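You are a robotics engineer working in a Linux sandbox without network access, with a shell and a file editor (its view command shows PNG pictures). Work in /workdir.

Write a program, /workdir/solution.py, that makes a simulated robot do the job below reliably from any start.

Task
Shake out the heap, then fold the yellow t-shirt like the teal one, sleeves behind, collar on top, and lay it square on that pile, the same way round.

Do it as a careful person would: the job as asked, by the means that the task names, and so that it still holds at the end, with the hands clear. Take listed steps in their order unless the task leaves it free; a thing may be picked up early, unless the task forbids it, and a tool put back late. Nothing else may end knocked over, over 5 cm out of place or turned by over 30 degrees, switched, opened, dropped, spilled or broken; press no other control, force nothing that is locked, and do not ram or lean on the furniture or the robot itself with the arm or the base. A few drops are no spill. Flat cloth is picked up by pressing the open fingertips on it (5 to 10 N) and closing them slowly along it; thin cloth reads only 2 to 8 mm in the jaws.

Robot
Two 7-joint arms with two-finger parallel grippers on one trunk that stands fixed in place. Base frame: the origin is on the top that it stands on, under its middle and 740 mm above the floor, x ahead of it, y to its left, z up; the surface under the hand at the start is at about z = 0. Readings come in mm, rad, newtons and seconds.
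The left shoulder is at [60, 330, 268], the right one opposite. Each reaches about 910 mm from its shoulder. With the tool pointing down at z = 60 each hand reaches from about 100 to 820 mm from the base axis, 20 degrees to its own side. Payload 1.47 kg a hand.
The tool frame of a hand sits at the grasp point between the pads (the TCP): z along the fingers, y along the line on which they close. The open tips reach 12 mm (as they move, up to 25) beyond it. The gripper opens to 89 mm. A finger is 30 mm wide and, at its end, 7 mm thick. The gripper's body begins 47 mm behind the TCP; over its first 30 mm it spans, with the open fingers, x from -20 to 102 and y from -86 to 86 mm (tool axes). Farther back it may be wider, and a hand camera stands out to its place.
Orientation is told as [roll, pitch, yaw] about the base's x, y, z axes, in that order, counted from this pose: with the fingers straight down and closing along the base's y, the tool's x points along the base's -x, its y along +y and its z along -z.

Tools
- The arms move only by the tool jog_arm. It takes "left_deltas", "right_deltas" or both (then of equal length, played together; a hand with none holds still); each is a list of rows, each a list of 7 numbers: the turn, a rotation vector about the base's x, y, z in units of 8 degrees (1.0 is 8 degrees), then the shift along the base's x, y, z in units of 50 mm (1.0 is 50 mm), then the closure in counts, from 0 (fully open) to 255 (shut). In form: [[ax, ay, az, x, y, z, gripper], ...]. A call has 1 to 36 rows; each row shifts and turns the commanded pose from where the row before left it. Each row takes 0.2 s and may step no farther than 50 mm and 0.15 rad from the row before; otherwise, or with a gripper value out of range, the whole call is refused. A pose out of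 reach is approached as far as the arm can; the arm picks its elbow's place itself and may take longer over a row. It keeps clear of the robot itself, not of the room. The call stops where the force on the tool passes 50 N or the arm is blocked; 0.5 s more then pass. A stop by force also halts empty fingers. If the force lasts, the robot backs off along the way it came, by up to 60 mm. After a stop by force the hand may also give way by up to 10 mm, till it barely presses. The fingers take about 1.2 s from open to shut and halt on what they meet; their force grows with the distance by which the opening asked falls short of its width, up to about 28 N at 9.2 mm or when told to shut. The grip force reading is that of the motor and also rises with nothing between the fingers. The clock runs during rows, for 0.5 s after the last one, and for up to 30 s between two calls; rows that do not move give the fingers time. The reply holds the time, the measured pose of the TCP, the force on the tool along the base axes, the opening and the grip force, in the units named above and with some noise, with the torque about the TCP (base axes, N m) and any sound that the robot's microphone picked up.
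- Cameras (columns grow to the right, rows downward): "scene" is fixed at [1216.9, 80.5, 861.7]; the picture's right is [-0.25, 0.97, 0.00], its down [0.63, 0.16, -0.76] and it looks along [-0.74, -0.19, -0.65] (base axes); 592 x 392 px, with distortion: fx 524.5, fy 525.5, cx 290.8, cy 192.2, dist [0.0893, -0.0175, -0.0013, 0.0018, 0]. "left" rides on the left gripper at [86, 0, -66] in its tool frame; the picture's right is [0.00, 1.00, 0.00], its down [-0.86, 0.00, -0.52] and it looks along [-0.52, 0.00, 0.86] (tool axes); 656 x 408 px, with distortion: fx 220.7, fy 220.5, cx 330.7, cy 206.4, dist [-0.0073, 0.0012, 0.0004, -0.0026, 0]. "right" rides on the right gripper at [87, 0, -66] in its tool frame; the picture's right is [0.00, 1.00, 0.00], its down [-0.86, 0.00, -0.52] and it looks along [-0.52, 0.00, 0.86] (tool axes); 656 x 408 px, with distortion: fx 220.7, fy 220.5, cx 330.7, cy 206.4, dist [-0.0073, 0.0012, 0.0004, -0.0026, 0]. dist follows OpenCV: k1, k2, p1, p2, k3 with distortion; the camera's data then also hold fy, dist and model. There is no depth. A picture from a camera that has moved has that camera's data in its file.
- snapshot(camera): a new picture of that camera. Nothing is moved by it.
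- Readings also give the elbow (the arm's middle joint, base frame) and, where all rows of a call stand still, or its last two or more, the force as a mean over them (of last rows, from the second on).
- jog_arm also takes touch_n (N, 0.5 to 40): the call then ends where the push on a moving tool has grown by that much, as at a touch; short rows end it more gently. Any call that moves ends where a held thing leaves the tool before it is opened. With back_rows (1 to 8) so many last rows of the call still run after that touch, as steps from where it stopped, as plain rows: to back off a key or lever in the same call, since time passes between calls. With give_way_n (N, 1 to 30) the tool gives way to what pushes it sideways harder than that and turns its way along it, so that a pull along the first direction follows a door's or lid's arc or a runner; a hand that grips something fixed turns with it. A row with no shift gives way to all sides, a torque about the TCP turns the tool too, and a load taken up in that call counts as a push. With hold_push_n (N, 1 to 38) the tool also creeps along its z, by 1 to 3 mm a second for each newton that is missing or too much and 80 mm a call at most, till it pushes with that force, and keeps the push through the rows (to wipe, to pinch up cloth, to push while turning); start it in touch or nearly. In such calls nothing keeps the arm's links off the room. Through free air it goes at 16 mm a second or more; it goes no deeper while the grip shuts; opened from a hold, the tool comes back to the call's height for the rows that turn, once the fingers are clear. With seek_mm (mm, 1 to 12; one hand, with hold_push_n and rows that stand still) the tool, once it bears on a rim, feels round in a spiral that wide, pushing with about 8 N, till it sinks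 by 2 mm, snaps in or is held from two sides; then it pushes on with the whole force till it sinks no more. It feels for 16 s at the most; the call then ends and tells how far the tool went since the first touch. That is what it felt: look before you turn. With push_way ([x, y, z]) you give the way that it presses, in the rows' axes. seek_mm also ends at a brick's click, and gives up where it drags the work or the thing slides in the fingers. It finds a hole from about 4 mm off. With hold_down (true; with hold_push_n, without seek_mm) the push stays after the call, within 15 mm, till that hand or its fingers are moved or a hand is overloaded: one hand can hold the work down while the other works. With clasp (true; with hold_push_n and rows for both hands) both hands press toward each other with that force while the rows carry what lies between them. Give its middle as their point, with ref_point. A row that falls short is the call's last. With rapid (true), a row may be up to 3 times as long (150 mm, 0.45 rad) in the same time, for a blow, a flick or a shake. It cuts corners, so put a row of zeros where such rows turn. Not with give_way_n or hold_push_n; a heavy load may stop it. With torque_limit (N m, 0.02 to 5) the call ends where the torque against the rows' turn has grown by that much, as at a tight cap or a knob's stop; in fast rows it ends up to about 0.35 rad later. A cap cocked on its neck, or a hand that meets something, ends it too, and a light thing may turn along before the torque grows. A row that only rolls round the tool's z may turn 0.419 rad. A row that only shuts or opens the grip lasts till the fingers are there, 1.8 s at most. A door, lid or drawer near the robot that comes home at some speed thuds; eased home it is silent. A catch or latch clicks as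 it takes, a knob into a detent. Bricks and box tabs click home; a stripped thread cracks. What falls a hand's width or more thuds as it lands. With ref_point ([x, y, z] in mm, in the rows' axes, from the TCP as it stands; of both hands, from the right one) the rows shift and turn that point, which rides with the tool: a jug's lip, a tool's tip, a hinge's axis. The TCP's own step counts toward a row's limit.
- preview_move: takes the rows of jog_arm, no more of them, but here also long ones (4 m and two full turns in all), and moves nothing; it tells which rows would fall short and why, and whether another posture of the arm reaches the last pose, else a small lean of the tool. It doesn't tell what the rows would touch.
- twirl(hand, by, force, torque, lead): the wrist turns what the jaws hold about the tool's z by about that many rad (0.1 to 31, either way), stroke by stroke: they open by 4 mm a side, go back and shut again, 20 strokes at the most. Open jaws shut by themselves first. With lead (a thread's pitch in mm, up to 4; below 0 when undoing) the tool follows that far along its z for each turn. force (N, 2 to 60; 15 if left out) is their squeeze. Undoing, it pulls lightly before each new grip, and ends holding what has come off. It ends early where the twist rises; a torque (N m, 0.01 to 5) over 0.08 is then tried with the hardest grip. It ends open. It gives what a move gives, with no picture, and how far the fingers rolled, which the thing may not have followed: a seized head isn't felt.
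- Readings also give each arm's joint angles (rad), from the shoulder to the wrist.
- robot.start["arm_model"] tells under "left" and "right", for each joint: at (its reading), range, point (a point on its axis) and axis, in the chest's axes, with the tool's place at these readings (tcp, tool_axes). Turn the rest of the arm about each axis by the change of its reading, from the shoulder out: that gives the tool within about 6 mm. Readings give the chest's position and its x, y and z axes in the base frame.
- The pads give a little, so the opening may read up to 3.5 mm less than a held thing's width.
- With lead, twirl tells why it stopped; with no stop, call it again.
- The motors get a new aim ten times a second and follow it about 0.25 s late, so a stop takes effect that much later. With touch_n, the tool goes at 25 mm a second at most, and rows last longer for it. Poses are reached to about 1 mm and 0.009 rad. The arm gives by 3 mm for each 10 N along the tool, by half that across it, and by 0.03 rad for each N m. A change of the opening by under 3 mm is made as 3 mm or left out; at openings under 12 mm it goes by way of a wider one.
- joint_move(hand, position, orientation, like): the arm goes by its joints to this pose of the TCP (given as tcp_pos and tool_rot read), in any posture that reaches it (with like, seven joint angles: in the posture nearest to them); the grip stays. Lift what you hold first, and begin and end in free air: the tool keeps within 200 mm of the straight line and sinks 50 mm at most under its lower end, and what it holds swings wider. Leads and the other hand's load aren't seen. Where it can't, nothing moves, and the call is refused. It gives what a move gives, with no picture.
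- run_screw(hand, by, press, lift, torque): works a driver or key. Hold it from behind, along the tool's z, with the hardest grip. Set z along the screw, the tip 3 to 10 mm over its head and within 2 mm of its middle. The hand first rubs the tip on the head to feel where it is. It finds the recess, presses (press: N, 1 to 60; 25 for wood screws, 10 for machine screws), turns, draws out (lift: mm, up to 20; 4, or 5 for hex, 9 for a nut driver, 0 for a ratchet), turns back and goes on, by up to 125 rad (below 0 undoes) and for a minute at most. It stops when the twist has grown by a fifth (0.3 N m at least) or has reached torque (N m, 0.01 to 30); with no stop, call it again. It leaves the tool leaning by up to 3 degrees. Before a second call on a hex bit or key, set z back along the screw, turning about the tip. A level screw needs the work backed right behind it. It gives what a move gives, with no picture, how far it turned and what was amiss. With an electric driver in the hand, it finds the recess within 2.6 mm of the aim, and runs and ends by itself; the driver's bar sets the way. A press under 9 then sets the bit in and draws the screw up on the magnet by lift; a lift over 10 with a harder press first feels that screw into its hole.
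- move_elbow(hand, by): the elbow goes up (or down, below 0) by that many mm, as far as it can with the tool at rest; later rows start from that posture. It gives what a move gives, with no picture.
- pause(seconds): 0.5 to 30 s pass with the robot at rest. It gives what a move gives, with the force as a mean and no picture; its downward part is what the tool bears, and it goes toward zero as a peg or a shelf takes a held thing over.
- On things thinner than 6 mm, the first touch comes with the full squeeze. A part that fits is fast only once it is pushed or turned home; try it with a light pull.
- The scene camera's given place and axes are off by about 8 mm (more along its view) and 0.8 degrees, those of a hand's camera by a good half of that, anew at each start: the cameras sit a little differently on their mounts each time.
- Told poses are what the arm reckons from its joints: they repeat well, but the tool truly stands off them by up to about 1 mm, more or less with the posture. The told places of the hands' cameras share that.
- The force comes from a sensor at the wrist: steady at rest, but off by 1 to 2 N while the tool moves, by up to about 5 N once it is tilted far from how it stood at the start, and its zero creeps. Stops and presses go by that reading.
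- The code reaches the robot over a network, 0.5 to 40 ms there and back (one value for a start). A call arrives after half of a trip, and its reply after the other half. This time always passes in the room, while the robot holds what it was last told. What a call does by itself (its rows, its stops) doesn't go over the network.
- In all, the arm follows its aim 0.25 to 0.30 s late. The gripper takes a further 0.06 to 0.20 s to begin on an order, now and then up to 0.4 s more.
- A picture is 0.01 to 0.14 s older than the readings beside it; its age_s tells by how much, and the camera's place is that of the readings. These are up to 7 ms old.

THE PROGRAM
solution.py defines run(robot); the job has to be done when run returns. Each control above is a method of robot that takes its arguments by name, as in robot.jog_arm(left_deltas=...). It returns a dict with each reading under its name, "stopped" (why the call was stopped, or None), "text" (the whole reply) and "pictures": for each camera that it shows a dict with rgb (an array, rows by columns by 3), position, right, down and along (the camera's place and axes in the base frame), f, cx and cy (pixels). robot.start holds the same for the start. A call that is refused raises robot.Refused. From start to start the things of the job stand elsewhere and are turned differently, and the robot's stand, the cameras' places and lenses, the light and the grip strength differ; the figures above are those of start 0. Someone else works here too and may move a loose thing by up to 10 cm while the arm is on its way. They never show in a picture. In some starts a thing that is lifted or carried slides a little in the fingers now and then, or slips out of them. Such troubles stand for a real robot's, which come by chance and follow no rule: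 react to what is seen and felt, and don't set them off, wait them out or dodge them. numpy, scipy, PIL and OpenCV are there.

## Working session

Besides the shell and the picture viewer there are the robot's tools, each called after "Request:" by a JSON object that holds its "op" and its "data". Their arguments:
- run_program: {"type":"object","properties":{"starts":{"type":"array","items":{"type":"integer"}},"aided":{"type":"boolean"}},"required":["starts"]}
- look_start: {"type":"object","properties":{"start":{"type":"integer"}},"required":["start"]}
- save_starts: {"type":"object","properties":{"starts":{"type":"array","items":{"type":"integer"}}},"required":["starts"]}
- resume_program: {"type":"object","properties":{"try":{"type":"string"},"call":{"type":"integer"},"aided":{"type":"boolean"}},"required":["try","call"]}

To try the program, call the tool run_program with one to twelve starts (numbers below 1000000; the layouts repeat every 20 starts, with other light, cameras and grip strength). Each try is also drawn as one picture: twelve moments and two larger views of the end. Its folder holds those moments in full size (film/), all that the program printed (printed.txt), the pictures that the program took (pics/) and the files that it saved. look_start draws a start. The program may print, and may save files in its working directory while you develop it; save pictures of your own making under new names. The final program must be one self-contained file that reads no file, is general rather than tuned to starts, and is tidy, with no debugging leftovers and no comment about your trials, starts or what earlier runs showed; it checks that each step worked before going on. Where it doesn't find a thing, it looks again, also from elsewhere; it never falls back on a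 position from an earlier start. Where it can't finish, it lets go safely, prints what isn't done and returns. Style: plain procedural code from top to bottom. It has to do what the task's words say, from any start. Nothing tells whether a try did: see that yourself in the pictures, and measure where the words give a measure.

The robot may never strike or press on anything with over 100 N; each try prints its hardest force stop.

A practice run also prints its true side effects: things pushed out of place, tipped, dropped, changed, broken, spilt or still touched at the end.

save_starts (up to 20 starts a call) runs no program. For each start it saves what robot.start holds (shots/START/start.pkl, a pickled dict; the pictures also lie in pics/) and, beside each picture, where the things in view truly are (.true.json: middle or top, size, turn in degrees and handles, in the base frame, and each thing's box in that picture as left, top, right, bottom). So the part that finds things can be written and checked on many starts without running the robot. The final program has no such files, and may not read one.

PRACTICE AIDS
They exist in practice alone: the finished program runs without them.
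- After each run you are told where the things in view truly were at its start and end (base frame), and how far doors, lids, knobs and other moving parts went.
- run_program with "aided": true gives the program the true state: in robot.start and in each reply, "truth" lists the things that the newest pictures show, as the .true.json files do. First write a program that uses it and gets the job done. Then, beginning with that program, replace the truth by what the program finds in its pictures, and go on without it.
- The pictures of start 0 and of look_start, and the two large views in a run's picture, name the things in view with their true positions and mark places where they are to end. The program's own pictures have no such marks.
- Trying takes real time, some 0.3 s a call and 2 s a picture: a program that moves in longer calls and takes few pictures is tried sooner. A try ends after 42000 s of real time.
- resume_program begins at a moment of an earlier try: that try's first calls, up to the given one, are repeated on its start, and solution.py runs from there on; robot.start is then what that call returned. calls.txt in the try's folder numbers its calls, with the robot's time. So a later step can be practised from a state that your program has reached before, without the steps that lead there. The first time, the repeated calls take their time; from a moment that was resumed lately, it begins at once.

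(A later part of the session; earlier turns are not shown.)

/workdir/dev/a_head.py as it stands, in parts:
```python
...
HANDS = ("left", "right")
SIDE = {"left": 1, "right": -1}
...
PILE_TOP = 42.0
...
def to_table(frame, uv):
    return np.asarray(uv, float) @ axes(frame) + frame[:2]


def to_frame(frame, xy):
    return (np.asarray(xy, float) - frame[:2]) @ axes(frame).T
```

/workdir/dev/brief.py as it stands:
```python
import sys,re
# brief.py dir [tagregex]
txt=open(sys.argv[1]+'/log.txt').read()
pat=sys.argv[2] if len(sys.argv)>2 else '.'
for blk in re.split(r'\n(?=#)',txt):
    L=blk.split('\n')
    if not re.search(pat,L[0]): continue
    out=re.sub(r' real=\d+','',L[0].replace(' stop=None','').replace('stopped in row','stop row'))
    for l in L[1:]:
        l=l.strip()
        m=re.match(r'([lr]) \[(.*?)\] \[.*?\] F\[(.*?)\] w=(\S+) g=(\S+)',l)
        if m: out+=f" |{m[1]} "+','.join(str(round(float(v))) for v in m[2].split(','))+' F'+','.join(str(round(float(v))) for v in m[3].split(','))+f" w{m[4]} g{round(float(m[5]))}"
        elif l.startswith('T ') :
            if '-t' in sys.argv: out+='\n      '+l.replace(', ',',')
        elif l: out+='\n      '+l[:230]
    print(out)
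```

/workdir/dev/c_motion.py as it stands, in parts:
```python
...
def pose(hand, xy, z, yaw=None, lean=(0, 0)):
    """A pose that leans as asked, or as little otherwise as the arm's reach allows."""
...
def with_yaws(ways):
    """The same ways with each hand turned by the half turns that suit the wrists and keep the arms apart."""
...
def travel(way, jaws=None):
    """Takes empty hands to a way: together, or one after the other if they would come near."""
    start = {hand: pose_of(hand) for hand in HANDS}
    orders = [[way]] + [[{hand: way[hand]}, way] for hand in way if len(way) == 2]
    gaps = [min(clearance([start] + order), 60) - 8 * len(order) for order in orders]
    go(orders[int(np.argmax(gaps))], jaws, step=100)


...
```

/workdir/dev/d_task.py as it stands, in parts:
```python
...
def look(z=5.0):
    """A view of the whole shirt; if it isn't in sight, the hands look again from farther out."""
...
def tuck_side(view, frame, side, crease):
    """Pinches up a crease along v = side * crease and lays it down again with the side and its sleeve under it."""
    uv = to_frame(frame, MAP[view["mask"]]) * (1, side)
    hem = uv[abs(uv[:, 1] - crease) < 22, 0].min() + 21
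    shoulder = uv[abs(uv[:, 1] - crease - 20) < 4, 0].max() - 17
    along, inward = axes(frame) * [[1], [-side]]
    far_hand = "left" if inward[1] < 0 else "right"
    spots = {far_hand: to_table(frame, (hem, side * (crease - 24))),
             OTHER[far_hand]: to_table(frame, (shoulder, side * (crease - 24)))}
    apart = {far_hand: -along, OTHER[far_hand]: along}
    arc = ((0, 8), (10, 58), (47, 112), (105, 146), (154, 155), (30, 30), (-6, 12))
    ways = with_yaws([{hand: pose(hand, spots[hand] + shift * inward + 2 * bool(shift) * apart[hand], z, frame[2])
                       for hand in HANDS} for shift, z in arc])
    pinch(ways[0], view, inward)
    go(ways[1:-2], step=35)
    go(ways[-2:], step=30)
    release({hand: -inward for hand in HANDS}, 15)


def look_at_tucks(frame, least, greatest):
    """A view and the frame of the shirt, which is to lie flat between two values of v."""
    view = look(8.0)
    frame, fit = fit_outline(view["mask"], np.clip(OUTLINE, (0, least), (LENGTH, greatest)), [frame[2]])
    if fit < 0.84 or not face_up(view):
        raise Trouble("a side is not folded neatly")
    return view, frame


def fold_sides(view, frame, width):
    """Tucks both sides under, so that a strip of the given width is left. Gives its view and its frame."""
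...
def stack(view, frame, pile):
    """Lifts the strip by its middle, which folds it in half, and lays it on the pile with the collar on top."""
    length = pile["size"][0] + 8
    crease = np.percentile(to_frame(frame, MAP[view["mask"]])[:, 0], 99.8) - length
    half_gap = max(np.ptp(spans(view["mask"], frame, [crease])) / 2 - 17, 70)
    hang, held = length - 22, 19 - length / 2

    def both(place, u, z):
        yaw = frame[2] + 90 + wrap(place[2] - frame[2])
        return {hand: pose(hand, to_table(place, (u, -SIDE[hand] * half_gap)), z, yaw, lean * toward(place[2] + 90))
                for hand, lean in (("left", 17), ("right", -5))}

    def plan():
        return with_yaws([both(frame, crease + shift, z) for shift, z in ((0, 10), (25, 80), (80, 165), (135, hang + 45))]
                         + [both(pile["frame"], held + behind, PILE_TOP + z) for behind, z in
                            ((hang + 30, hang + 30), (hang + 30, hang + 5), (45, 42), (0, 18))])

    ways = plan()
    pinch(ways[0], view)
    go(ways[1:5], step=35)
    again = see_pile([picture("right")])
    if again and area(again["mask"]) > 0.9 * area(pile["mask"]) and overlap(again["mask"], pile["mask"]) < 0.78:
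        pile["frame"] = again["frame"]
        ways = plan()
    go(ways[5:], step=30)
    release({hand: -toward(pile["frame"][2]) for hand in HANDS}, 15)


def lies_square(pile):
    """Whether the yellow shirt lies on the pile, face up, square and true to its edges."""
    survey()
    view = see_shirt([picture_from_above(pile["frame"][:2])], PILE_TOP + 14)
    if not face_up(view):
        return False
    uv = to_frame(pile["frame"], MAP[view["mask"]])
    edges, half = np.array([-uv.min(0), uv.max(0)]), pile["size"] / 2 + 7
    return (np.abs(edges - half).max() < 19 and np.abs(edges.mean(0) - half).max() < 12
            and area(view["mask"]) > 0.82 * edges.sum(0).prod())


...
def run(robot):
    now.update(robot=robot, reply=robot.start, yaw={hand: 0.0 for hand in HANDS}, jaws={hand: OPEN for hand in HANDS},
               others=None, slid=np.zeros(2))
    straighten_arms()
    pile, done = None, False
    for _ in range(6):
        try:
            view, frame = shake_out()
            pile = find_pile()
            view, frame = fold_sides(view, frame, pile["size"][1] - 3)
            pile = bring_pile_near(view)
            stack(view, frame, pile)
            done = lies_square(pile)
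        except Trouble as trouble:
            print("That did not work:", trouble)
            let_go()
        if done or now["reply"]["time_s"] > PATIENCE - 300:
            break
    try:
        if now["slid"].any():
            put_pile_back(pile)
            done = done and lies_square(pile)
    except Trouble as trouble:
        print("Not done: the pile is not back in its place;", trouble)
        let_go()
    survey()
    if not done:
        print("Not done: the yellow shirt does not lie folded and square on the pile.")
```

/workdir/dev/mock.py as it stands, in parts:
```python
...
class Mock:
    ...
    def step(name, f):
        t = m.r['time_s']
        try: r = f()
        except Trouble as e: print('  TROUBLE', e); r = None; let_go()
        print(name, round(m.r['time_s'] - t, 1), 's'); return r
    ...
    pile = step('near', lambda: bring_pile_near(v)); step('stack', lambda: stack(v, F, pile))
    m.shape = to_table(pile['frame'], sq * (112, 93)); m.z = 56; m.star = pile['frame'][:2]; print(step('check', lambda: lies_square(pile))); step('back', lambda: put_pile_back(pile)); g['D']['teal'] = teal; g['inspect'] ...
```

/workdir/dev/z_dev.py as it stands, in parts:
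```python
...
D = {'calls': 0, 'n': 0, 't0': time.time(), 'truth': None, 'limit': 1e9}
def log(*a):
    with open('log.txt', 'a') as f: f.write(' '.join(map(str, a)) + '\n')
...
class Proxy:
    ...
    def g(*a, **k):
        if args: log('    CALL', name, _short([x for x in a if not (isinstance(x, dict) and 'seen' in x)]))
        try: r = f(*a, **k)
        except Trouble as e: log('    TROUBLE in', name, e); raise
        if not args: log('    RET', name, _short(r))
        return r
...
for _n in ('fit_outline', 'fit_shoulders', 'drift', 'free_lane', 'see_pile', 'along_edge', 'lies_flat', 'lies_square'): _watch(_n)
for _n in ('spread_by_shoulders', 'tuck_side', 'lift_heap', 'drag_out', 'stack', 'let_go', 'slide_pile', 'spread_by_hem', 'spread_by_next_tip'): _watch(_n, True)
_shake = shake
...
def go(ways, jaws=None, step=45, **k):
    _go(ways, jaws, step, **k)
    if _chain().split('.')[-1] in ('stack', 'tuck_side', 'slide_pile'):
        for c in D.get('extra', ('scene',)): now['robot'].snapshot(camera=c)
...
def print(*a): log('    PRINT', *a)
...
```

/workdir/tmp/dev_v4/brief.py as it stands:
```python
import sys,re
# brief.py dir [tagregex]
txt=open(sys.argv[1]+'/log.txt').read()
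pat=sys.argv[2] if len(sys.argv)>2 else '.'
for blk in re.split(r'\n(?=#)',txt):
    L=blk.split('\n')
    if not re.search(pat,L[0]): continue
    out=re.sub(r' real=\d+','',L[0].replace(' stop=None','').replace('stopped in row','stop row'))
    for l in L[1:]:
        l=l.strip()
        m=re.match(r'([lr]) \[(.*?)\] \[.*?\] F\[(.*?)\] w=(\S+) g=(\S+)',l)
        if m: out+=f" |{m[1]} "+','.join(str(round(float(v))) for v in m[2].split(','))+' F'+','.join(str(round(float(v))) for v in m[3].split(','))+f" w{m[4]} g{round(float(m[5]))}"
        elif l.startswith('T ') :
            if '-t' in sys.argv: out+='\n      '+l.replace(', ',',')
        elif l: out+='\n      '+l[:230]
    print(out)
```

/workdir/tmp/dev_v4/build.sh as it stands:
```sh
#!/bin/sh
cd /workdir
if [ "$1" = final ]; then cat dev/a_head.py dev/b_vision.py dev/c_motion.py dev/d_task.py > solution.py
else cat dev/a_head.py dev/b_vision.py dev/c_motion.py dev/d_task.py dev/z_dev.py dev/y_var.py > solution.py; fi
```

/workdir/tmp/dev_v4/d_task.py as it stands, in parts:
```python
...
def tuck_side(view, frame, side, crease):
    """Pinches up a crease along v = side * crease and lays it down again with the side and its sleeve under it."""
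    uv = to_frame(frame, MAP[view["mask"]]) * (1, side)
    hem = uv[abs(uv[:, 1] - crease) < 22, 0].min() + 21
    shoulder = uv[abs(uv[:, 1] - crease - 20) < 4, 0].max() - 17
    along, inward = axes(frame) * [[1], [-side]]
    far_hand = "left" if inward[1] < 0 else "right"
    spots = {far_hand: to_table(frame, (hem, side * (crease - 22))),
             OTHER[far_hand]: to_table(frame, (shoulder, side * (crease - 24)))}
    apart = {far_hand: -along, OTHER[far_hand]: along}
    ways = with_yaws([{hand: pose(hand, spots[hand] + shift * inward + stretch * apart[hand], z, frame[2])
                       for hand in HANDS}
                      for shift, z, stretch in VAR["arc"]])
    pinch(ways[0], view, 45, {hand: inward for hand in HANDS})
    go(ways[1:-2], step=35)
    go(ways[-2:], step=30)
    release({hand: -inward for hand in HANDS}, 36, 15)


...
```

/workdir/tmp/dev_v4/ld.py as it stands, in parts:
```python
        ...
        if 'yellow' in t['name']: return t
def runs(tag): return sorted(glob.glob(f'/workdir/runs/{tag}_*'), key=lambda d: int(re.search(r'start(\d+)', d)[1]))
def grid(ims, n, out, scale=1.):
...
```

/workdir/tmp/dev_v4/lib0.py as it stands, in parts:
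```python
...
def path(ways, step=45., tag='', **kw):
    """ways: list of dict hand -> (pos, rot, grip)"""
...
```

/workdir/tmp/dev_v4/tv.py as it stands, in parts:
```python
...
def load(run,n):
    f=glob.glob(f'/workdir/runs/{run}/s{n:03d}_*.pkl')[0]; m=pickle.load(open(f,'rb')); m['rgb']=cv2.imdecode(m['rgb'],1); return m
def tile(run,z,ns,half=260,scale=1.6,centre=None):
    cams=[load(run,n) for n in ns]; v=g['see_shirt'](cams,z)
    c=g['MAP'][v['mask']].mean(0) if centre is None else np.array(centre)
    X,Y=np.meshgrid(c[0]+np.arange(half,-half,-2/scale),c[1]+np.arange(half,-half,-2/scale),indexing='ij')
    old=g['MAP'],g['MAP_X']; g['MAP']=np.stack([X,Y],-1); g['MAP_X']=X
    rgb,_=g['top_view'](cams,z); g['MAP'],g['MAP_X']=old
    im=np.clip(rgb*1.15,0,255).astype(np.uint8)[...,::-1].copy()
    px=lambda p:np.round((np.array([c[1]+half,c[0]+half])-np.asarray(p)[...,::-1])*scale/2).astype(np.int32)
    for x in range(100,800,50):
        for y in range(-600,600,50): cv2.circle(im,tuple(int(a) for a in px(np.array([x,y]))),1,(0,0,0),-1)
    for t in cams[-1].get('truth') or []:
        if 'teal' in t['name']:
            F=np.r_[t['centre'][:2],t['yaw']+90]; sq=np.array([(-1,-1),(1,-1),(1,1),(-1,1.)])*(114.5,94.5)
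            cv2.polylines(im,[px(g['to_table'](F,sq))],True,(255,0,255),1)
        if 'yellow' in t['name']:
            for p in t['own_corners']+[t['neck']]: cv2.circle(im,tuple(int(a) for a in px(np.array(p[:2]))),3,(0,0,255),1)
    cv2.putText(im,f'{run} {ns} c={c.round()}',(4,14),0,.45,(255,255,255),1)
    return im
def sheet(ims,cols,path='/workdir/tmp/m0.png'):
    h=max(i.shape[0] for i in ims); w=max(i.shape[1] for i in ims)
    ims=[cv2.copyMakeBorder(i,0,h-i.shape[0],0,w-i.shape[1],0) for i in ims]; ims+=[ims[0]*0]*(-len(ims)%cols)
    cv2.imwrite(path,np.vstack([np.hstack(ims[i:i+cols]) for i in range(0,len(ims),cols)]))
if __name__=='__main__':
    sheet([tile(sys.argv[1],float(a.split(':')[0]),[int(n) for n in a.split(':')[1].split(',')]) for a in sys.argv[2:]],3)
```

Request:
{"op": "resume_program", "data": {"try": "009_start8", "call": 110, "aided": true}}

```text
start 8: the program ran to its end; ended at 328 s after 114 calls; force stops 0; side effects: none; picture: runs/014_start8/film.png
truly, at the start (base frame, mm): small yellow t-shirt middle [553.0, -1.0, 32.0], its own corners (two of the hem, then the upper outer ends) [[474.0, -6.0, 1.0], [546.0, 3.0, 1.0], [602.0, -99.0, 1.0], [498.0, 76.0, 1.0]], the middle of its top edge [637.0, -23.0, 5.0], 21% lying open; folded small teal t-shirt middle [549.0, -434.0, 31.0], turned 113.0 degrees; folded small red t-shirt middle [542.0, -442.0, 10.0], turned 110.0 degrees
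truly, at the end (base frame, mm): small yellow t-shirt middle [549.0, -427.0, 56.0], its own corners (two of the hem, then the upper outer ends) [[447.0, -426.0, 48.0], [506.0, -523.0, 44.0], [469.0, -418.0, 64.0], [494.0, -457.0, 48.0]], the middle of its top edge [448.0, -470.0, 43.0], 29% lying open
```

```bash
cd /workdir; python3 dev/brief.py runs/014_start8 | cut -c1-170 | grep -E "RET (see_pile|lies|fit|along)|CALL|slide_pile\] t|TROUBLE|PRINT|Error|TEXT" ; python3 - <<'E'
import sys,glob; sys.path.insert(0,'/workdir/dev')
from tv import *
r='014_start8'; fs=sorted(glob.glob(f'/workdir/runs/{r}/s*.pkl')); ab=[int(f.split('/s')[-1][:3]) for f in fs if 'picture_from_above' in f]
for n in ab: print(n,[(t['name'][13:16],t['centre'],t.get('yaw'),t.get('top_z')) for t in load(r,n)['truth'] if 'shirt' in t['name']])
sv=[int(f.split('/s')[-1][:3]) for f in fs if f.endswith('survey_left.pkl')]
ims=[tile(r,8,[sv[3],sv[3]+1],260,2),tile(r,56,ab[-2:-1],160,3.25),tile(r,56,ab[-1:],160,3.25)]
ims+=[cv2.resize(load(r,int(f.split('/s')[-1][:3]))['rgb'][...,::-1],(520,340)) for f in [f for f in fs if 'slide_pile' in f][-6::4]+[f for f in fs if 'inspect' in f]]
sheet(ims,3)
E
```

```text
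      RET fit_outline [[643.6, 31.5, 182.8], 0.948]
      RET see_pile {'frame': [550.6, -428.8, -157.4], 'size': [207.0, 180.8]}
      RET see_pile {'frame': [551.6, -436.1, -156.6], 'size': [208.8, 174.5]}
      RET along_edge [643.5, 32.2, 183.2]
      CALL tuck_side [[643.5, 32.2, 183.2], -1, 85.765]
      RET fit_outline [[635.6, 39.5, 183.5], 0.964]
      RET along_edge [635.5, 42.2, 183.9]
      CALL tuck_side [[635.5, 42.2, 183.9], 1, 85.765]
      RET fit_outline [[642.9, 30.3, 183.7], 0.894]
      RET along_edge [642.9, 29.5, 182.9]
      CALL slide_pile [{'frame': [551.6, -436.1, -156.6], 'size': [208.8, 174.5]}, [-41.3, -17.9], 0]
#38 [slide_pile] t=243.0 |l 290,130,450 F0,0,0 w88.8 g0 |r 694,-374,91 F-1,0,1 w60.1 g0
#40 [slide_pile] t=246.8 |l 290,130,450 F0,0,0 w88.8 g0 |r 694,-375,28 F-1,0,0 w60.1 g0
#42 [slide_pile] t=248.4 |l 290,130,450 F0,0,0 w88.8 g0 |r 627,-404,32 F0,0,2 w60.1 g0
#44 [slide_pile] t=249.8 |l 290,130,450 F0,0,0 w88.8 g0 |r 663,-387,153 F0,0,0 w60.1 g0
      RET see_pile {'frame': [509.5, -445.3, -157.7], 'size': [207.3, 181.1]}
      RET see_pile {'frame': [511.4, -453.1, -156.8], 'size': [208.7, 174.8]}
      CALL slide_pile [{'frame': [511.4, -453.1, -156.8], 'size': [208.7, 174.8]}, [-19.7, 45.9], 0]
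#52 [bring_pile_near.slide_pile] t=256.5 |l 290,130,450 F0,0,0 w88.8 g0 |r 567,-580,90 F0,0,0 w60.1 g0
#54 [bring_pile_near.slide_pile] t=259.5 |l 290,130,450 F0,0,0 w88.8 g0 |r 566,-581,32 F-1,0,0 w60.1 g0
#56 [bring_pile_near.slide_pile] t=261.2 |l 290,130,450 F0,0,0 w88.8 g0 |r 536,-508,31 F-1,0,0 w60.1 g0
#58 [bring_pile_near.slide_pile] t=262.6 |l 290,130,450 F0,0,0 w88.8 g0 |r 550,-546,154 F-1,1,1 w60.1 g0
      RET see_pile {'frame': [491.2, -401.2, -157.5], 'size': [207.5, 180.0]}
      RET see_pile {'frame': [493.0, -409.6, -156.9], 'size': [208.7, 174.6]}
      CALL stack [[642.9, 29.5, 182.9], {'frame': [493.0, -409.6, -156.9], 'size': [208.7, 174.6]}]
      RET see_pile {'frame': [494.1, -403.6, -156.4], 'size': [197.2, 171.8]}
      RET lies_square False
      CALL slide_pile [{'frame': [493.0, -409.6, -156.9], 'size': [208.7, 174.6]}, [41.5, 17.7], 20]
#85 [put_pile_back.slide_pile] t=301.8 |l 290,130,450 F0,0,0 w88.8 g0 |r 343,-475,87 F-1,0,-1 w60.1 g0
#87 [put_pile_back.slide_pile] t=304.7 |l 290,130,450 F0,0,0 w88.8 g0 |r 342,-473,30 F-1,0,0 w60.1 g0
#89 [put_pile_back.slide_pile] t=306.3 |l 290,130,450 F0,1,0 w88.8 g0 |r 410,-446,30 F-5,-1,5 w60.8 g2
#91 [put_pile_back.slide_pile] t=308.8 |l 290,130,450 F0,0,0 w88.8 g0 |r 374,-460,151 F-2,0,0 w60.1 g0
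      CALL slide_pile [{'frame': [534.6, -391.9, -156.9], 'size': [208.7, 174.6]}, [19.5, -45.8], 20]
#94 [put_pile_back.slide_pile] t=313.0 |l 290,130,450 F0,1,0 w88.8 g0 |r 478,-256,87 F0,0,2 w60.1 g0
#96 [put_pile_back.slide_pile] t=315.9 |l 290,130,450 F0,1,0 w88.8 g0 |r 477,-257,30 F0,0,2 w60.1 g0
#98 [put_pile_back.slide_pile] t=317.5 |l 290,130,450 F0,1,0 w88.8 g0 |r 508,-328,31 F-1,2,4 w60.1 g1
#100 [put_pile_back.slide_pile] t=318.9 |l 290,130,450 F0,1,0 w88.8 g0 |r 491,-293,151 F0,0,1 w60.1 g0
      RET lies_square True
5 [('t-s', [412.0, 20.0, 4.0], None, 26.0), ('tea', [549.0, -434.0, 31.0], 113.0, None), ('red', [542.0, -442.0, 10.0], 110.0, None)]
24 [('t-s', [412.0, 18.0, 9.0], None, 34.0), ('tea', [508.0, -452.0, 31.0], 112.0, None), ('red', [506.0, -457.0, 10.0], 110.0, None)]
31 [('t-s', [412.0, 18.0, 9.0], None, 34.0), ('tea', [490.0, -408.0, 31.0], 112.0, None), ('red', [487.0, -412.0, 10.0], 110.0, None)]
39 [('t-s', [491.0, -403.0, 56.0], None, 80.0), ('tea', [490.0, -408.0, 31.0], 112.0, None), ('red', [487.0, -412.0, 10.0], 110.0, None)]
50 [('t-s', [549.0, -427.0, 56.0], None, 80.0), ('tea', [548.0, -432.0, 31.0], 115.0, None), ('red', [546.0, -430.0, 10.0], 114.0, None)]
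```

View /workdir/tmp/m0.png

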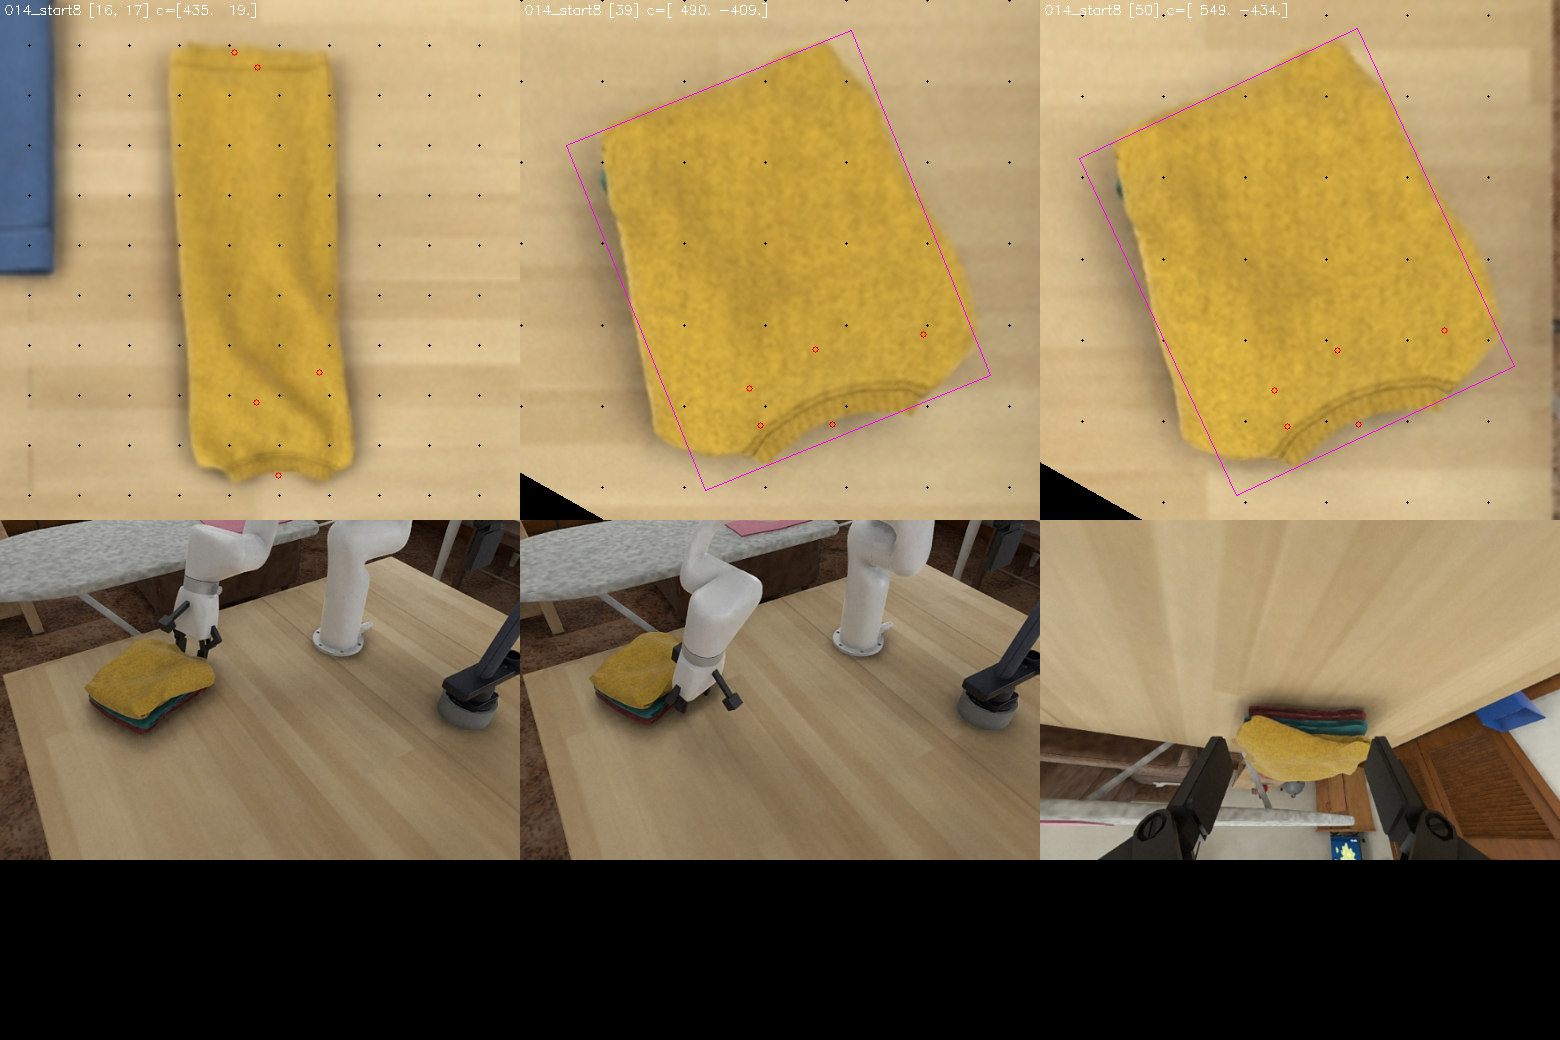

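```bash
cd /workdir; python3 - <<'E'
p='dev/d_task.py'; s=open(p).read()
s=s.replace("(crease - 24)","(crease - 22)")
s=s.replace('length = pile["size"][0] + 8','length = pile["size"][0] + 2').replace("length - 22, 19 - length / 2","length - 22, 18 - length / 2")
s=s.replace('''fold_sides(view, frame, pile["size"][1] - 3)''','''fold_sides(view, frame, pile["size"][1] + VAR["wider"])''')
s=s.replace('''def lies_square(''','''def pat_sides(pile, half_width):
    """Nudges both sides of the folded shirt inward near its collar, where they spread while it hangs."""
    frame = pile["frame"]
    ways = with_yaws([{hand: pose(hand, to_table(frame, (62, -SIDE[hand] * v)), PILE_TOP + z, frame[2] + 90)
                       for hand in HANDS}
                      for v, z in ((150, 90), (150, 5), (half_width + 15, 5), (140, 8), (150, 90))])
    travel(ways[0], 36)
    go(ways[1:2])
    go(ways[2:3], step=15)
    go(ways[3:])


def lies_square(''')
open(p,'w').write(s)
p='dev/z_dev.py'; s=open(p).read()
s=s.replace("('stack', 'tuck_side', 'slide_pile')","('stack', 'tuck_side', 'pat_sides')").replace("'slide_pile',","'slide_pile', 'pat_sides',")
open(p,'w').write(s)
p='dev/mock.py'; s=open(p).read()
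s=s.replace("print(step('check', lambda: lies_square(pile)))","print(step('check', lambda: g['lies_square'](pile)))")
open(p,'w').write(s)
E
cat > dev/y_var.py <<'E'


VAR = {}
_square = lies_square
def lies_square(pile):
    D['limit'] += 80; _square(pile)
    if not D.get('patted'):
        D['patted'] = True
        for v in (86, 72):
            pat_sides(pile, v); _square(pile)
    return True
def variant(n):
    D['limit'] = 480
    VAR.update(wider=3 if n in (0, 3, 6, 9, 13, 17) else 11)
def resumed():
    pass
E
sh dev/build.sh; for n in 0 1 3 6 9 10 13 16 17; do echo == $n $(python3 dev/mock.py $n f 2>&1 | grep -v -e ^side -e slid); done
```

```text
== 0 near 1.8 s stack 15.9 s check 30.0 s True back 0.0 s
== 1 near 1.8 s stack 15.7 s CLOSE lies_square.pat_sides 11 [365.7, -265.8, 71.0] [413.1, -433.2, 71.0] check 25.4 s True back 0.0 s
== 3 near 19.6 s stack 15.9 s check 30.4 s True back 14.6 s
== 6 near 12.5 s stack 15.9 s check 30.0 s True back 7.3 s
== 9 near 18.6 s stack 15.7 s check 30.0 s True back 12.4 s
== 10 near 2.0 s stack 16.3 s check 25.0 s True back 0.0 s
== 13 near 11.5 s stack 16.1 s check 30.4 s True back 6.5 s
== 16 near 13.1 s stack 15.7 s check 30.2 s True back 8.1 s
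== 17 near 11.1 s stack 16.3 s check 25.2 s True back 5.7 s
```

Request:
{"op": "run_program", "data": {"starts": [0,2,3,5,6,7,9,10,13,16,17,19], "aided": true}}

```text
start 0: the program ran to its end; ended at 429 s after 239 calls; force stops 0; side effects: none; picture: runs/015_start0/film.png
truly, at the start (base frame, mm): small yellow t-shirt middle [550.0, 3.0, 35.0], its own corners (two of the hem, then the upper outer ends) [[557.0, 47.0, 1.0], [577.0, -3.0, 2.0], [559.0, -113.0, 1.0], [492.0, 43.0, 1.0]], the middle of its top edge [549.0, -27.0, 56.0], 18% lying open; folded small teal t-shirt middle [440.0, -355.0, 31.0], turned 68.0 degrees; folded small red t-shirt middle [431.0, -360.0, 10.0], turned 65.0 degrees; blue shorts middle [578.0, 359.0, 9.0], its own corners (two of the hem, then the upper outer ends) [[516.0, 541.0, 5.0], [501.0, 521.0, 13.0], [423.0, 408.0, 2.0], [424.0, 418.0, 14.0]], the middle of its top edge [420.0, 228.0, 17.0], 33% lying open
truly, at the end (base frame, mm): small yellow t-shirt middle [437.0, -353.0, 57.0], its own corners (two of the hem, then the upper outer ends) [[329.0, -382.0, 49.0], [373.0, -272.0, 43.0], [387.0, -354.0, 51.0], [386.0, -337.0, 62.0]], the middle of its top edge [341.0, -305.0, 52.0], 28% lying open

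start 2: the program ran to its end; ended at 434 s after 261 calls; force stops 0; side effects: none; picture: runs/015_start2/film.png
truly, at the start (base frame, mm): small yellow t-shirt middle [550.0, 3.0, 35.0], its own corners (two of the hem, then the upper outer ends) [[557.0, 47.0, 1.0], [577.0, -3.0, 2.0], [559.0, -113.0, 1.0], [492.0, 43.0, 1.0]], the middle of its top edge [549.0, -27.0, 56.0], 18% lying open; folded small teal t-shirt middle [487.0, -392.0, 31.0], turned 82.0 degrees; folded small red t-shirt middle [477.0, -388.0, 10.0], turned 80.0 degrees
truly, at the end (base frame, mm): small yellow t-shirt middle [497.0, -366.0, 55.0], its own corners (two of the hem, then the upper outer ends) [[392.0, -402.0, 51.0], [400.0, -297.0, 46.0], [445.0, -372.0, 47.0], [458.0, -364.0, 68.0]], the middle of its top edge [393.0, -356.0, 68.0], 27% lying open

start 3: the program ran to its end; ended at 413 s after 265 calls; force stops 0; side effects: none; picture: runs/015_start3/film.png
truly, at the start (base frame, mm): small yellow t-shirt middle [553.0, -1.0, 32.0], its own corners (two of the hem, then the upper outer ends) [[474.0, -6.0, 1.0], [546.0, 3.0, 1.0], [602.0, -99.0, 1.0], [498.0, 76.0, 1.0]], the middle of its top edge [637.0, -23.0, 5.0], 21% lying open; folded small teal t-shirt middle [636.0, -430.0, 31.0], turned 79.0 degrees; folded small red t-shirt middle [626.0, -428.0, 10.0], turned 77.0 degrees; blue shorts middle [578.0, 359.0, 9.0], its own corners (two of the hem, then the upper outer ends) [[516.0, 541.0, 5.0], [501.0, 521.0, 13.0], [423.0, 408.0, 2.0], [424.0, 418.0, 14.0]], the middle of its top edge [420.0, 228.0, 17.0], 33% lying open
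truly, at the end (base frame, mm): small yellow t-shirt middle [621.0, -415.0, 56.0], its own corners (two of the hem, then the upper outer ends) [[514.0, -458.0, 52.0], [536.0, -308.0, 38.0], [557.0, -406.0, 47.0], [561.0, -413.0, 59.0]], the middle of its top edge [515.0, -411.0, 45.0], 28% lying open

start 5: the program ran to its end; ended at 408 s after 252 calls; force stops 0; side effects: none; picture: runs/015_start5/film.png
truly, at the start (base frame, mm): small yellow t-shirt middle [550.0, 3.0, 35.0], its own corners (two of the hem, then the upper outer ends) [[557.0, 47.0, 1.0], [577.0, -3.0, 2.0], [559.0, -113.0, 1.0], [492.0, 43.0, 1.0]], the middle of its top edge [549.0, -27.0, 56.0], 18% lying open; folded small teal t-shirt middle [467.0, -437.0, 31.0], turned 79.0 degrees; folded small red t-shirt middle [457.0, -435.0, 10.0], turned 77.0 degrees
truly, at the end (base frame, mm): small yellow t-shirt middle [472.0, -426.0, 54.0], its own corners (two of the hem, then the upper outer ends) [[368.0, -495.0, 52.0], [372.0, -363.0, 56.0], [418.0, -424.0, 49.0], [429.0, -442.0, 56.0]], the middle of its top edge [369.0, -409.0, 53.0], 29% lying open

start 6: the program ran to its end; ended at 339 s after 208 calls; force stops 0; side effects: none; picture: runs/015_start6/film.png
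truly, at the start (base frame, mm): small yellow t-shirt middle [547.0, -19.0, 32.0], its own corners (two of the hem, then the upper outer ends) [[626.0, -15.0, 1.0], [554.0, -24.0, 1.0], [498.0, 79.0, 1.0], [602.0, -96.0, 1.0]], the middle of its top edge [463.0, 3.0, 5.0], 21% lying open; folded small teal t-shirt middle [540.0, -458.0, 31.0], turned 85.0 degrees; folded small red t-shirt middle [530.0, -456.0, 10.0], turned 82.0 degrees; blue shorts middle [578.0, 359.0, 9.0], its own corners (two of the hem, then the upper outer ends) [[516.0, 541.0, 5.0], [501.0, 521.0, 13.0], [423.0, 408.0, 2.0], [424.0, 418.0, 14.0]], the middle of its top edge [420.0, 228.0, 17.0], 33% lying open
truly, at the end (base frame, mm): small yellow t-shirt middle [556.0, -433.0, 57.0], its own corners (two of the hem, then the upper outer ends) [[453.0, -478.0, 49.0], [461.0, -370.0, 49.0], [509.0, -444.0, 47.0], [497.0, -400.0, 63.0]], the middle of its top edge [456.0, -450.0, 43.0], 26% lying open

start 7: the program ran to its end; ended at 344 s after 207 calls; force stops 0; side effects: none; picture: runs/015_start7/film.png
truly, at the start (base frame, mm): small yellow t-shirt middle [547.0, -19.0, 32.0], its own corners (two of the hem, then the upper outer ends) [[626.0, -15.0, 1.0], [554.0, -24.0, 1.0], [498.0, 79.0, 1.0], [602.0, -96.0, 1.0]], the middle of its top edge [463.0, 3.0, 5.0], 21% lying open; folded small teal t-shirt middle [612.0, -438.0, 31.0], turned 97.0 degrees; folded small red t-shirt middle [600.0, -447.0, 10.0], turned 94.0 degrees
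truly, at the end (base frame, mm): small yellow t-shirt middle [615.0, -422.0, 57.0], its own corners (two of the hem, then the upper outer ends) [[526.0, -519.0, 51.0], [498.0, -353.0, 43.0], [585.0, -421.0, 61.0], [553.0, -484.0, 62.0]], the middle of its top edge [510.0, -425.0, 61.0], 28% lying open

start 9: the program ran to its end; ended at 462 s after 271 calls; force stops 0; side effects: none; picture: runs/015_start9/film.png
truly, at the start (base frame, mm): small yellow t-shirt middle [550.0, 3.0, 35.0], its own corners (two of the hem, then the upper outer ends) [[557.0, 47.0, 1.0], [577.0, -3.0, 2.0], [559.0, -113.0, 1.0], [492.0, 43.0, 1.0]], the middle of its top edge [549.0, -27.0, 56.0], 18% lying open; folded small teal t-shirt middle [514.0, -408.0, 31.0], turned 63.0 degrees; folded small red t-shirt middle [505.0, -412.0, 10.0], turned 61.0 degrees; blue shorts middle [578.0, 359.0, 9.0], its own corners (two of the hem, then the upper outer ends) [[516.0, 541.0, 5.0], [501.0, 521.0, 13.0], [423.0, 408.0, 2.0], [424.0, 418.0, 14.0]], the middle of its top edge [420.0, 228.0, 17.0], 33% lying open
truly, at the end (base frame, mm): small yellow t-shirt middle [525.0, -411.0, 55.0], its own corners (two of the hem, then the upper outer ends) [[407.0, -430.0, 54.0], [461.0, -322.0, 50.0], [479.0, -422.0, 51.0], [466.0, -381.0, 53.0]], the middle of its top edge [436.0, -357.0, 47.0], 27% lying open

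start 10: the program ran to its end; ended at 495 s after 302 calls; force stops 0; side effects: none; picture: runs/015_start10/film.png
truly, at the start (base frame, mm): small yellow t-shirt middle [553.0, -1.0, 32.0], its own corners (two of the hem, then the upper outer ends) [[474.0, -5.0, 1.0], [546.0, 4.0, 1.0], [602.0, -99.0, 1.0], [498.0, 76.0, 1.0]], the middle of its top edge [637.0, -23.0, 5.0], 21% lying open; folded small teal t-shirt middle [526.0, -364.0, 31.0], turned 122.0 degrees; folded small red t-shirt middle [521.0, -369.0, 10.0], turned 119.0 degrees
truly, at the end (base frame, mm): small yellow t-shirt middle [534.0, -354.0, 56.0], its own corners (two of the hem, then the upper outer ends) [[474.0, -456.0, 51.0], [406.0, -332.0, 42.0], [487.0, -382.0, 59.0], [497.0, -371.0, 59.0]], the middle of its top edge [443.0, -404.0, 48.0], 28% lying open

start 13: the program ran to its end; ended at 373 s after 227 calls; force stops 0; side effects: none; picture: runs/015_start13/film.png
truly, at the start (base frame, mm): small yellow t-shirt middle [547.0, -19.0, 32.0], its own corners (two of the hem, then the upper outer ends) [[626.0, -15.0, 1.0], [554.0, -24.0, 1.0], [498.0, 79.0, 1.0], [602.0, -96.0, 1.0]], the middle of its top edge [463.0, 3.0, 5.0], 21% lying open; folded small teal t-shirt middle [446.0, -455.0, 31.0], turned 79.0 degrees; folded small red t-shirt middle [436.0, -453.0, 10.0], turned 76.0 degrees; blue shorts middle [578.0, 359.0, 9.0], its own corners (two of the hem, then the upper outer ends) [[516.0, 541.0, 5.0], [501.0, 522.0, 13.0], [423.0, 408.0, 2.0], [424.0, 418.0, 14.0]], the middle of its top edge [420.0, 228.0, 17.0], 33% lying open
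truly, at the end (base frame, mm): small yellow t-shirt middle [473.0, -467.0, 55.0], its own corners (two of the hem, then the upper outer ends) [[388.0, -541.0, 53.0], [386.0, -402.0, 51.0], [416.0, -469.0, 47.0], [401.0, -511.0, 56.0]], the middle of its top edge [374.0, -420.0, 43.0], 28% lying open

start 16: the program ran to its end; ended at 333 s after 207 calls; force stops 0; side effects: none; picture: runs/015_start16/film.png
truly, at the start (base frame, mm): small yellow t-shirt middle [550.0, -23.0, 35.0], its own corners (two of the hem, then the upper outer ends) [[543.0, -67.0, 1.0], [523.0, -17.0, 2.0], [541.0, 93.0, 1.0], [608.0, -63.0, 1.0]], the middle of its top edge [551.0, 7.0, 56.0], 18% lying open; folded small teal t-shirt middle [564.0, -454.0, 31.0], turned 80.0 degrees; folded small red t-shirt middle [554.0, -451.0, 10.0], turned 77.0 degrees
truly, at the end (base frame, mm): small yellow t-shirt middle [579.0, -457.0, 57.0], its own corners (two of the hem, then the upper outer ends) [[453.0, -490.0, 52.0], [546.0, -400.0, 43.0], [533.0, -459.0, 47.0], [535.0, -435.0, 75.0]], the middle of its top edge [477.0, -442.0, 60.0], 27% lying open

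start 17: the program ran to its end; ended at 409 s after 257 calls; force stops 0; side effects: none; picture: runs/015_start17/film.png
truly, at the start (base frame, mm): small yellow t-shirt middle [550.0, 3.0, 35.0], its own corners (two of the hem, then the upper outer ends) [[557.0, 47.0, 1.0], [577.0, -3.0, 2.0], [559.0, -113.0, 1.0], [492.0, 43.0, 1.0]], the middle of its top edge [549.0, -27.0, 56.0], 18% lying open; folded small teal t-shirt middle [605.0, -418.0, 31.0], turned 122.0 degrees; blue shorts middle [578.0, 359.0, 9.0], its own corners (two of the hem, then the upper outer ends) [[516.0, 541.0, 5.0], [501.0, 521.0, 13.0], [423.0, 408.0, 2.0], [424.0, 418.0, 14.0]], the middle of its top edge [420.0, 228.0, 17.0], 33% lying open; folded small red t-shirt middle [600.0, -423.0, 10.0], turned 119.0 degrees
truly, at the end (base frame, mm): small yellow t-shirt middle [602.0, -397.0, 57.0], its own corners (two of the hem, then the upper outer ends) [[540.0, -489.0, 61.0], [481.0, -394.0, 47.0], [590.0, -457.0, 57.0], [539.0, -415.0, 66.0]], the middle of its top edge [513.0, -445.0, 51.0], 26% lying open

start 19: the program ran to its end; ended at 405 s after 237 calls; force stops 0; side effects: none; picture: runs/015_start19/film.png
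truly, at the start (base frame, mm): small yellow t-shirt middle [547.0, -19.0, 32.0], its own corners (two of the hem, then the upper outer ends) [[626.0, -15.0, 1.0], [554.0, -24.0, 1.0], [498.0, 79.0, 1.0], [602.0, -96.0, 1.0]], the middle of its top edge [463.0, 3.0, 5.0], 21% lying open; folded small teal t-shirt middle [613.0, -378.0, 31.0], turned 78.0 degrees; folded small red t-shirt middle [603.0, -377.0, 10.0], turned 75.0 degrees; blue shorts middle [578.0, 359.0, 9.0], its own corners (two of the hem, then the upper outer ends) [[516.0, 541.0, 5.0], [501.0, 521.0, 13.0], [423.0, 408.0, 2.0], [424.0, 418.0, 14.0]], the middle of its top edge [420.0, 228.0, 17.0], 33% lying open
truly, at the end (base frame, mm): small yellow t-shirt middle [597.0, -357.0, 56.0], its own corners (two of the hem, then the upper outer ends) [[486.0, -393.0, 59.0], [505.0, -287.0, 60.0], [546.0, -365.0, 52.0], [537.0, -338.0, 63.0]], the middle of its top edge [493.0, -344.0, 55.0], 27% lying open
```

```bash
cd /workdir; cat dev/seq.py; cat > dev/seq.py <<'E'
import sys,re,glob
for d in sorted(glob.glob(f'/workdir/runs/{sys.argv[1]}_*'), key=lambda d:int(d.split('start')[-1])):
    t=0; out=[]
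    for l in open(d+'/log.txt'):
        m=re.search(r' t=([\d.]+) real=(\d+)',l)
        if m: t=float(m[1]); real=m[2]
        if 'RET fit_outline' in l: out.append('f'+('%.2f'%float(l.rsplit(',',1)[1].strip(' ]\n')))[1:])
        elif 'RET fit_shoulders' in l: out[-1]+='/%.0f'%float(l.rsplit(',',1)[1].strip(' ]\n'))
        elif 'RET lies_' in l: out.append(l.split()[1][5:]+'='+l.split()[2][0])
        elif 'CALL' in l: out.append(l.split()[1].replace('spread_by_','').replace('next_','').replace('_side','').replace('_pile','').replace('_out','').replace('lift_','')+f'@{t:.0f}')
        elif 'PRINT' in l or 'TIME UP' in l or 'Error' in l: out.append('<<'+l.strip()[6:90]+'>>')
    print(d.split('start')[-1],':',' '.join(out),f'end@{t:.0f} real {real}')
E
python3 dev/seq.py 015; cat > dev/fin.py <<'E'
"""fin.py TAG [starts]: for each start the flat shirt, the tucks and each look from above at the stack"""
import sys; sys.path.insert(0,'/workdir/dev')
from tv import *
import re
def pics(r):
    out=[]
    for f in sorted(glob.glob(f'/workdir/runs/{r}/s*.pkl')):
        m=pickle.load(open(f,'rb')); out.append((int(f.split('/s')[-1][:3]),m['tag'],f.split('_')[-1][:-4]))
    return out
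def runs(tag,sel=None): return [d.split('/')[-1] for d in sorted(glob.glob(f'/workdir/runs/{tag}_*'), key=lambda d:int(d.split('start')[-1])) if not sel or d.split('start')[-1] in sel.split(',')]
def teal(r,n):
    for k in range(n,0,-1):
        for t in load(r,k).get('truth') or []:
            if 'teal' in t['name']: return np.r_[t['centre'][:2],t['yaw']+90]
def upright(r,n,z,F,half=150,s=1.0):
    U,V=np.meshgrid(np.arange(-half,half,1/s),np.arange(-half,half,1/s),indexing='ij'); P=g['to_table'](F,np.stack([U,V],-1))
    old=g['MAP'],g['MAP_X']; g['MAP']=P; g['MAP_X']=U; c=load(r,n); rgb,_=g['top_view']([c],z); g['MAP'],g['MAP_X']=old
    im=np.clip(rgb*1.15,0,255).astype(np.uint8)[...,::-1].copy(); px=lambda uv:tuple(int(round((a+half)*s)) for a in uv[::-1])
    cv2.rectangle(im,px((-114.5,-94.5)),px((114.5,94.5)),(255,0,255),1)
    for t in c.get('truth') or []:
        if 'yellow' in t['name']:
            for p in t['own_corners']+[t['neck']]: cv2.circle(im,px(g['to_frame'](F,p[:2])),3,(0,0,255),1)
            cv2.putText(im,f"top {t['top_z']:.0f}",(4,28),0,.45,(255,255,255),1)
    cv2.putText(im,f'{r[9:]} s{n}',(4,14),0,.45,(255,255,255),1); return im
if __name__=='__main__':
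    ims=[]; K=int(sys.argv[3]) if len(sys.argv)>3 else 4
    for r in runs(sys.argv[1],sys.argv[2] if len(sys.argv)>2 and sys.argv[2]!='all' else None):
        P=pics(r); tk=[n for n,t,c in P if t.startswith('look_at_tucks') and c=='left'][-2:]
        fl=[n for n,t,c in P if t=='shake_out.look.survey' and c=='left' and (not tk or n<tk[0])][-1:]
        row=[tile(r,6,[n,n+1],270,1.11) for n in fl+tk]
        ab=[n for n,t,c in P if t.endswith('lies_square.picture_from_above')][-K:]
        row+=[upright(r,n,56,teal(r,n)) for n in ab]; ims+=row+[row[0]*0]*(3+K-len(row))
    sheet(ims,3+K)
E
python3 dev/fin.py 015 0,2,3,5,6,7 6; python3 - <<'E'
import cv2; im=cv2.imread('/workdir/tmp/m0.png'); print(im.shape)
E
```

```text
import sys,re,glob
for d in sorted(glob.glob(f'/workdir/runs/{sys.argv[1]}_*'),key=lambda d:int(d.split('start')[-1])):
    out=[];t=0
    for l in open(d+'/log.txt'):
        m=re.search(r' t=([\d.]+)',l)
        if m and l[0]=='#': t=float(m[1])
        l=l.strip()
        if l.startswith('RET fit_outline'): out.append('f'+l.split()[-1][:-1][1:4])
        elif l.startswith('RET fit_shoulders'): out[-1]+='/%.0f'%float(l.split()[-1][:-1])
        elif l.startswith('CALL'): out.append(l.split()[1].replace('spread_by_','').replace('next_','').replace('_over','')+'@%d'%t)
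        elif l.startswith('PRINT'): out.append('<<'+l[10:90]+'>>')
        elif 'Traceback' in l: out.append('CRASH')
    print(d.split('start')[-1],':',' '.join(out))
0 : f.18/29 heap@6 drag@18 f.33/12 tip@33 f.51/10 tip@66 f.62/4 tip@97 f.69/6 tip@143 f.60/16 tip@178 f.71/11 hem@212 f.85/5 shoulders@252 f.90/8 flat=T tuck@297 f.94 tuck@319 f.96 stack@341 square=F pats@390 square=T pats@404 square=T end@429 real 7847
2 : f.18/28 heap@7 drag@14 f.30/12 tip@29 f.45/11 tip@68 f.65/18 tip@100 f.67/10 tip@135 f.62/18 tip@169 f.71/11 hem@208 f.89/3 shoulders@240 f.95/2 flat=T tuck@285 f.94 tuck@310 f.96 slide@334 stack@348 square=F pats@387 square=T pats@401 square=T slide@416 square=T end@434 real 7542
3 : f.23/25 heap@4 drag@11 f.32/20 tip@25 drag@34 f.41/15 tip@48 f.52/10 tip@73 f.34/21 tip@101 f.47/13 tip@127 f.76/5 hem@163 f.81/4 shoulders@192 f.92/2 flat=T tuck@228 f.89 tuck@251 f.93 slide@276 slide@286 stack@308 square=F pats@349 square=F pats@365 square=F slide@380 slide@392 square=F end@413 real 6912
5 : f.18/27 heap@9 drag@17 f.36/13 tip@33 f.51/12 tip@62 f.60/5 tip@95 f.73/3 hem@124 tip@124 f.58/14 tip@155 f.73/12 hem@182 f.89/4 shoulders@214 f.93/3 flat=T tuck@257 f.95 tuck@276 f.95 slide@302 stack@316 square=F pats@354 square=F pats@370 square=T slide@387 square=T end@408 real 6784
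6 : f.20/17 heap@9 drag@16 f.26/10 tip@30 f.41/7 tip@71 f.89/6 hem@102 f.88/3 shoulders@137 f.94/3 flat=T tuck@172 f.96 tuck@193 f.95 slide@224 stack@241 square=F pats@281 square=T pats@297 square=T slide@316 square=T end@339 real 5762
7 : f.20/18 heap@9 drag@16 f.28/10 tip@30 f.42/29 tip@75 f.72/12 hem@105 f.86/6 shoulders@138 f.92/4 flat=T tuck@187 f.90 tuck@208 f.92 slide@233 stack@248 square=F pats@289 square=T pats@306 square=T slide@321 square=T end@344 real 5731
9 : f.19/50 heap@4 drag@12 f.32/10 tip@27 f.57/10 tip@64 f.61/5 tip@98 f.69/15 tip@124 f.72/11 hem@164 f.94/4 hem@206 f.96/3 shoulders@243 f.96/3 flat=T tuck@282 f.97 tuck@304 f.95 slide@327 slide@336 stack@353 square=F pats@395 square=F pats@411 square=T slide@427 slide@437 square=T end@462 real 7430
10 : f.22/16 heap@10 drag@18 f.28/28 tip@33 drag@42 f.42/9 tip@59 f.56/13 tip@92 f.62/7 tip@119 f.81/3 shoulders@155 hem@155 tip@155 f.75/12 hem@183 f.91/6 shoulders@216 f.87/5 flat=F shoulders@255 f.86/4 flat=F shoulders@287 f.85/3 flat=F shoulders@314 f.84/4 flat=F shoulders@341 f.90/4 flat=T tuck@380 f.90 tuck@402 f.92 stack@426 square=F pats@456 square=F pats@471 square=T end@495 real 8249
13 : f.20/15 heap@9 drag@16 f.26/11 tip@31 f.41/6 tip@68 f.38/15 tip@93 f.76/4 shoulders@126 hem@126 f.80/6 shoulders@170 f.90/4 flat=T tuck@216 f.85 tuck@238 f.92 slide@268 stack@281 square=F pats@322 square=T pats@337 square=T slide@352 square=F end@373 real 6315
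16 : f.22/50 heap@8 drag@16 f.37/7 tip@30 f.54/9 tip@56 f.88/6 hem@92 f.90/5 shoulders@132 f.96/3 flat=T tuck@167 f.95 tuck@190 f.95 slide@215 stack@232 square=F pats@274 square=T pats@291 square=T slide@309 square=T end@333 real 5409
17 : f.18/50 heap@5 drag@12 f.33/14 tip@29 f.53/13 tip@61 f.64/20 tip@92 f.81/2 hem@121 tip@121 f.72/12 hem@149 f.94/3 hem@181 f.93/2 shoulders@221 f.97/3 flat=T tuck@260 f.97 tuck@285 f.93 slide@309 stack@323 square=T pats@358 square=T pats@372 square=T slide@390 square=T end@409 real 6880
19 : f.20/17 heap@4 drag@13 f.29/21 tip@30 drag@44 f.37/9 tip@60 f.48/9 tip@97 f.85/5 shoulders@134 hem@134 f.89/2 shoulders@181 f.93/10 flat=T tuck@227 f.95 tuck@247 f.96 slide@272 slide@281 stack@298 square=F pats@341 square=T pats@356 square=T slide@372 slide@384 square=T end@405 real 6599
(1800, 2700, 3)
```

```bash
cd /workdir; sed -i "s/ab=\[n for n,t,c in P if t.endswith('lies_square.picture_from_above')\]\[-K:\]/ab=[n for n,t,c in P if t.endswith('lies_square.picture_from_above')][:K]/" dev/fin.py; python3 dev/fin.py 015 0,2,3,5,6,7 3; cp tmp/m0.png tmp/m1.png; python3 dev/fin.py 015 9,10,13,16,17,19 3
```

```text
(no output)
```

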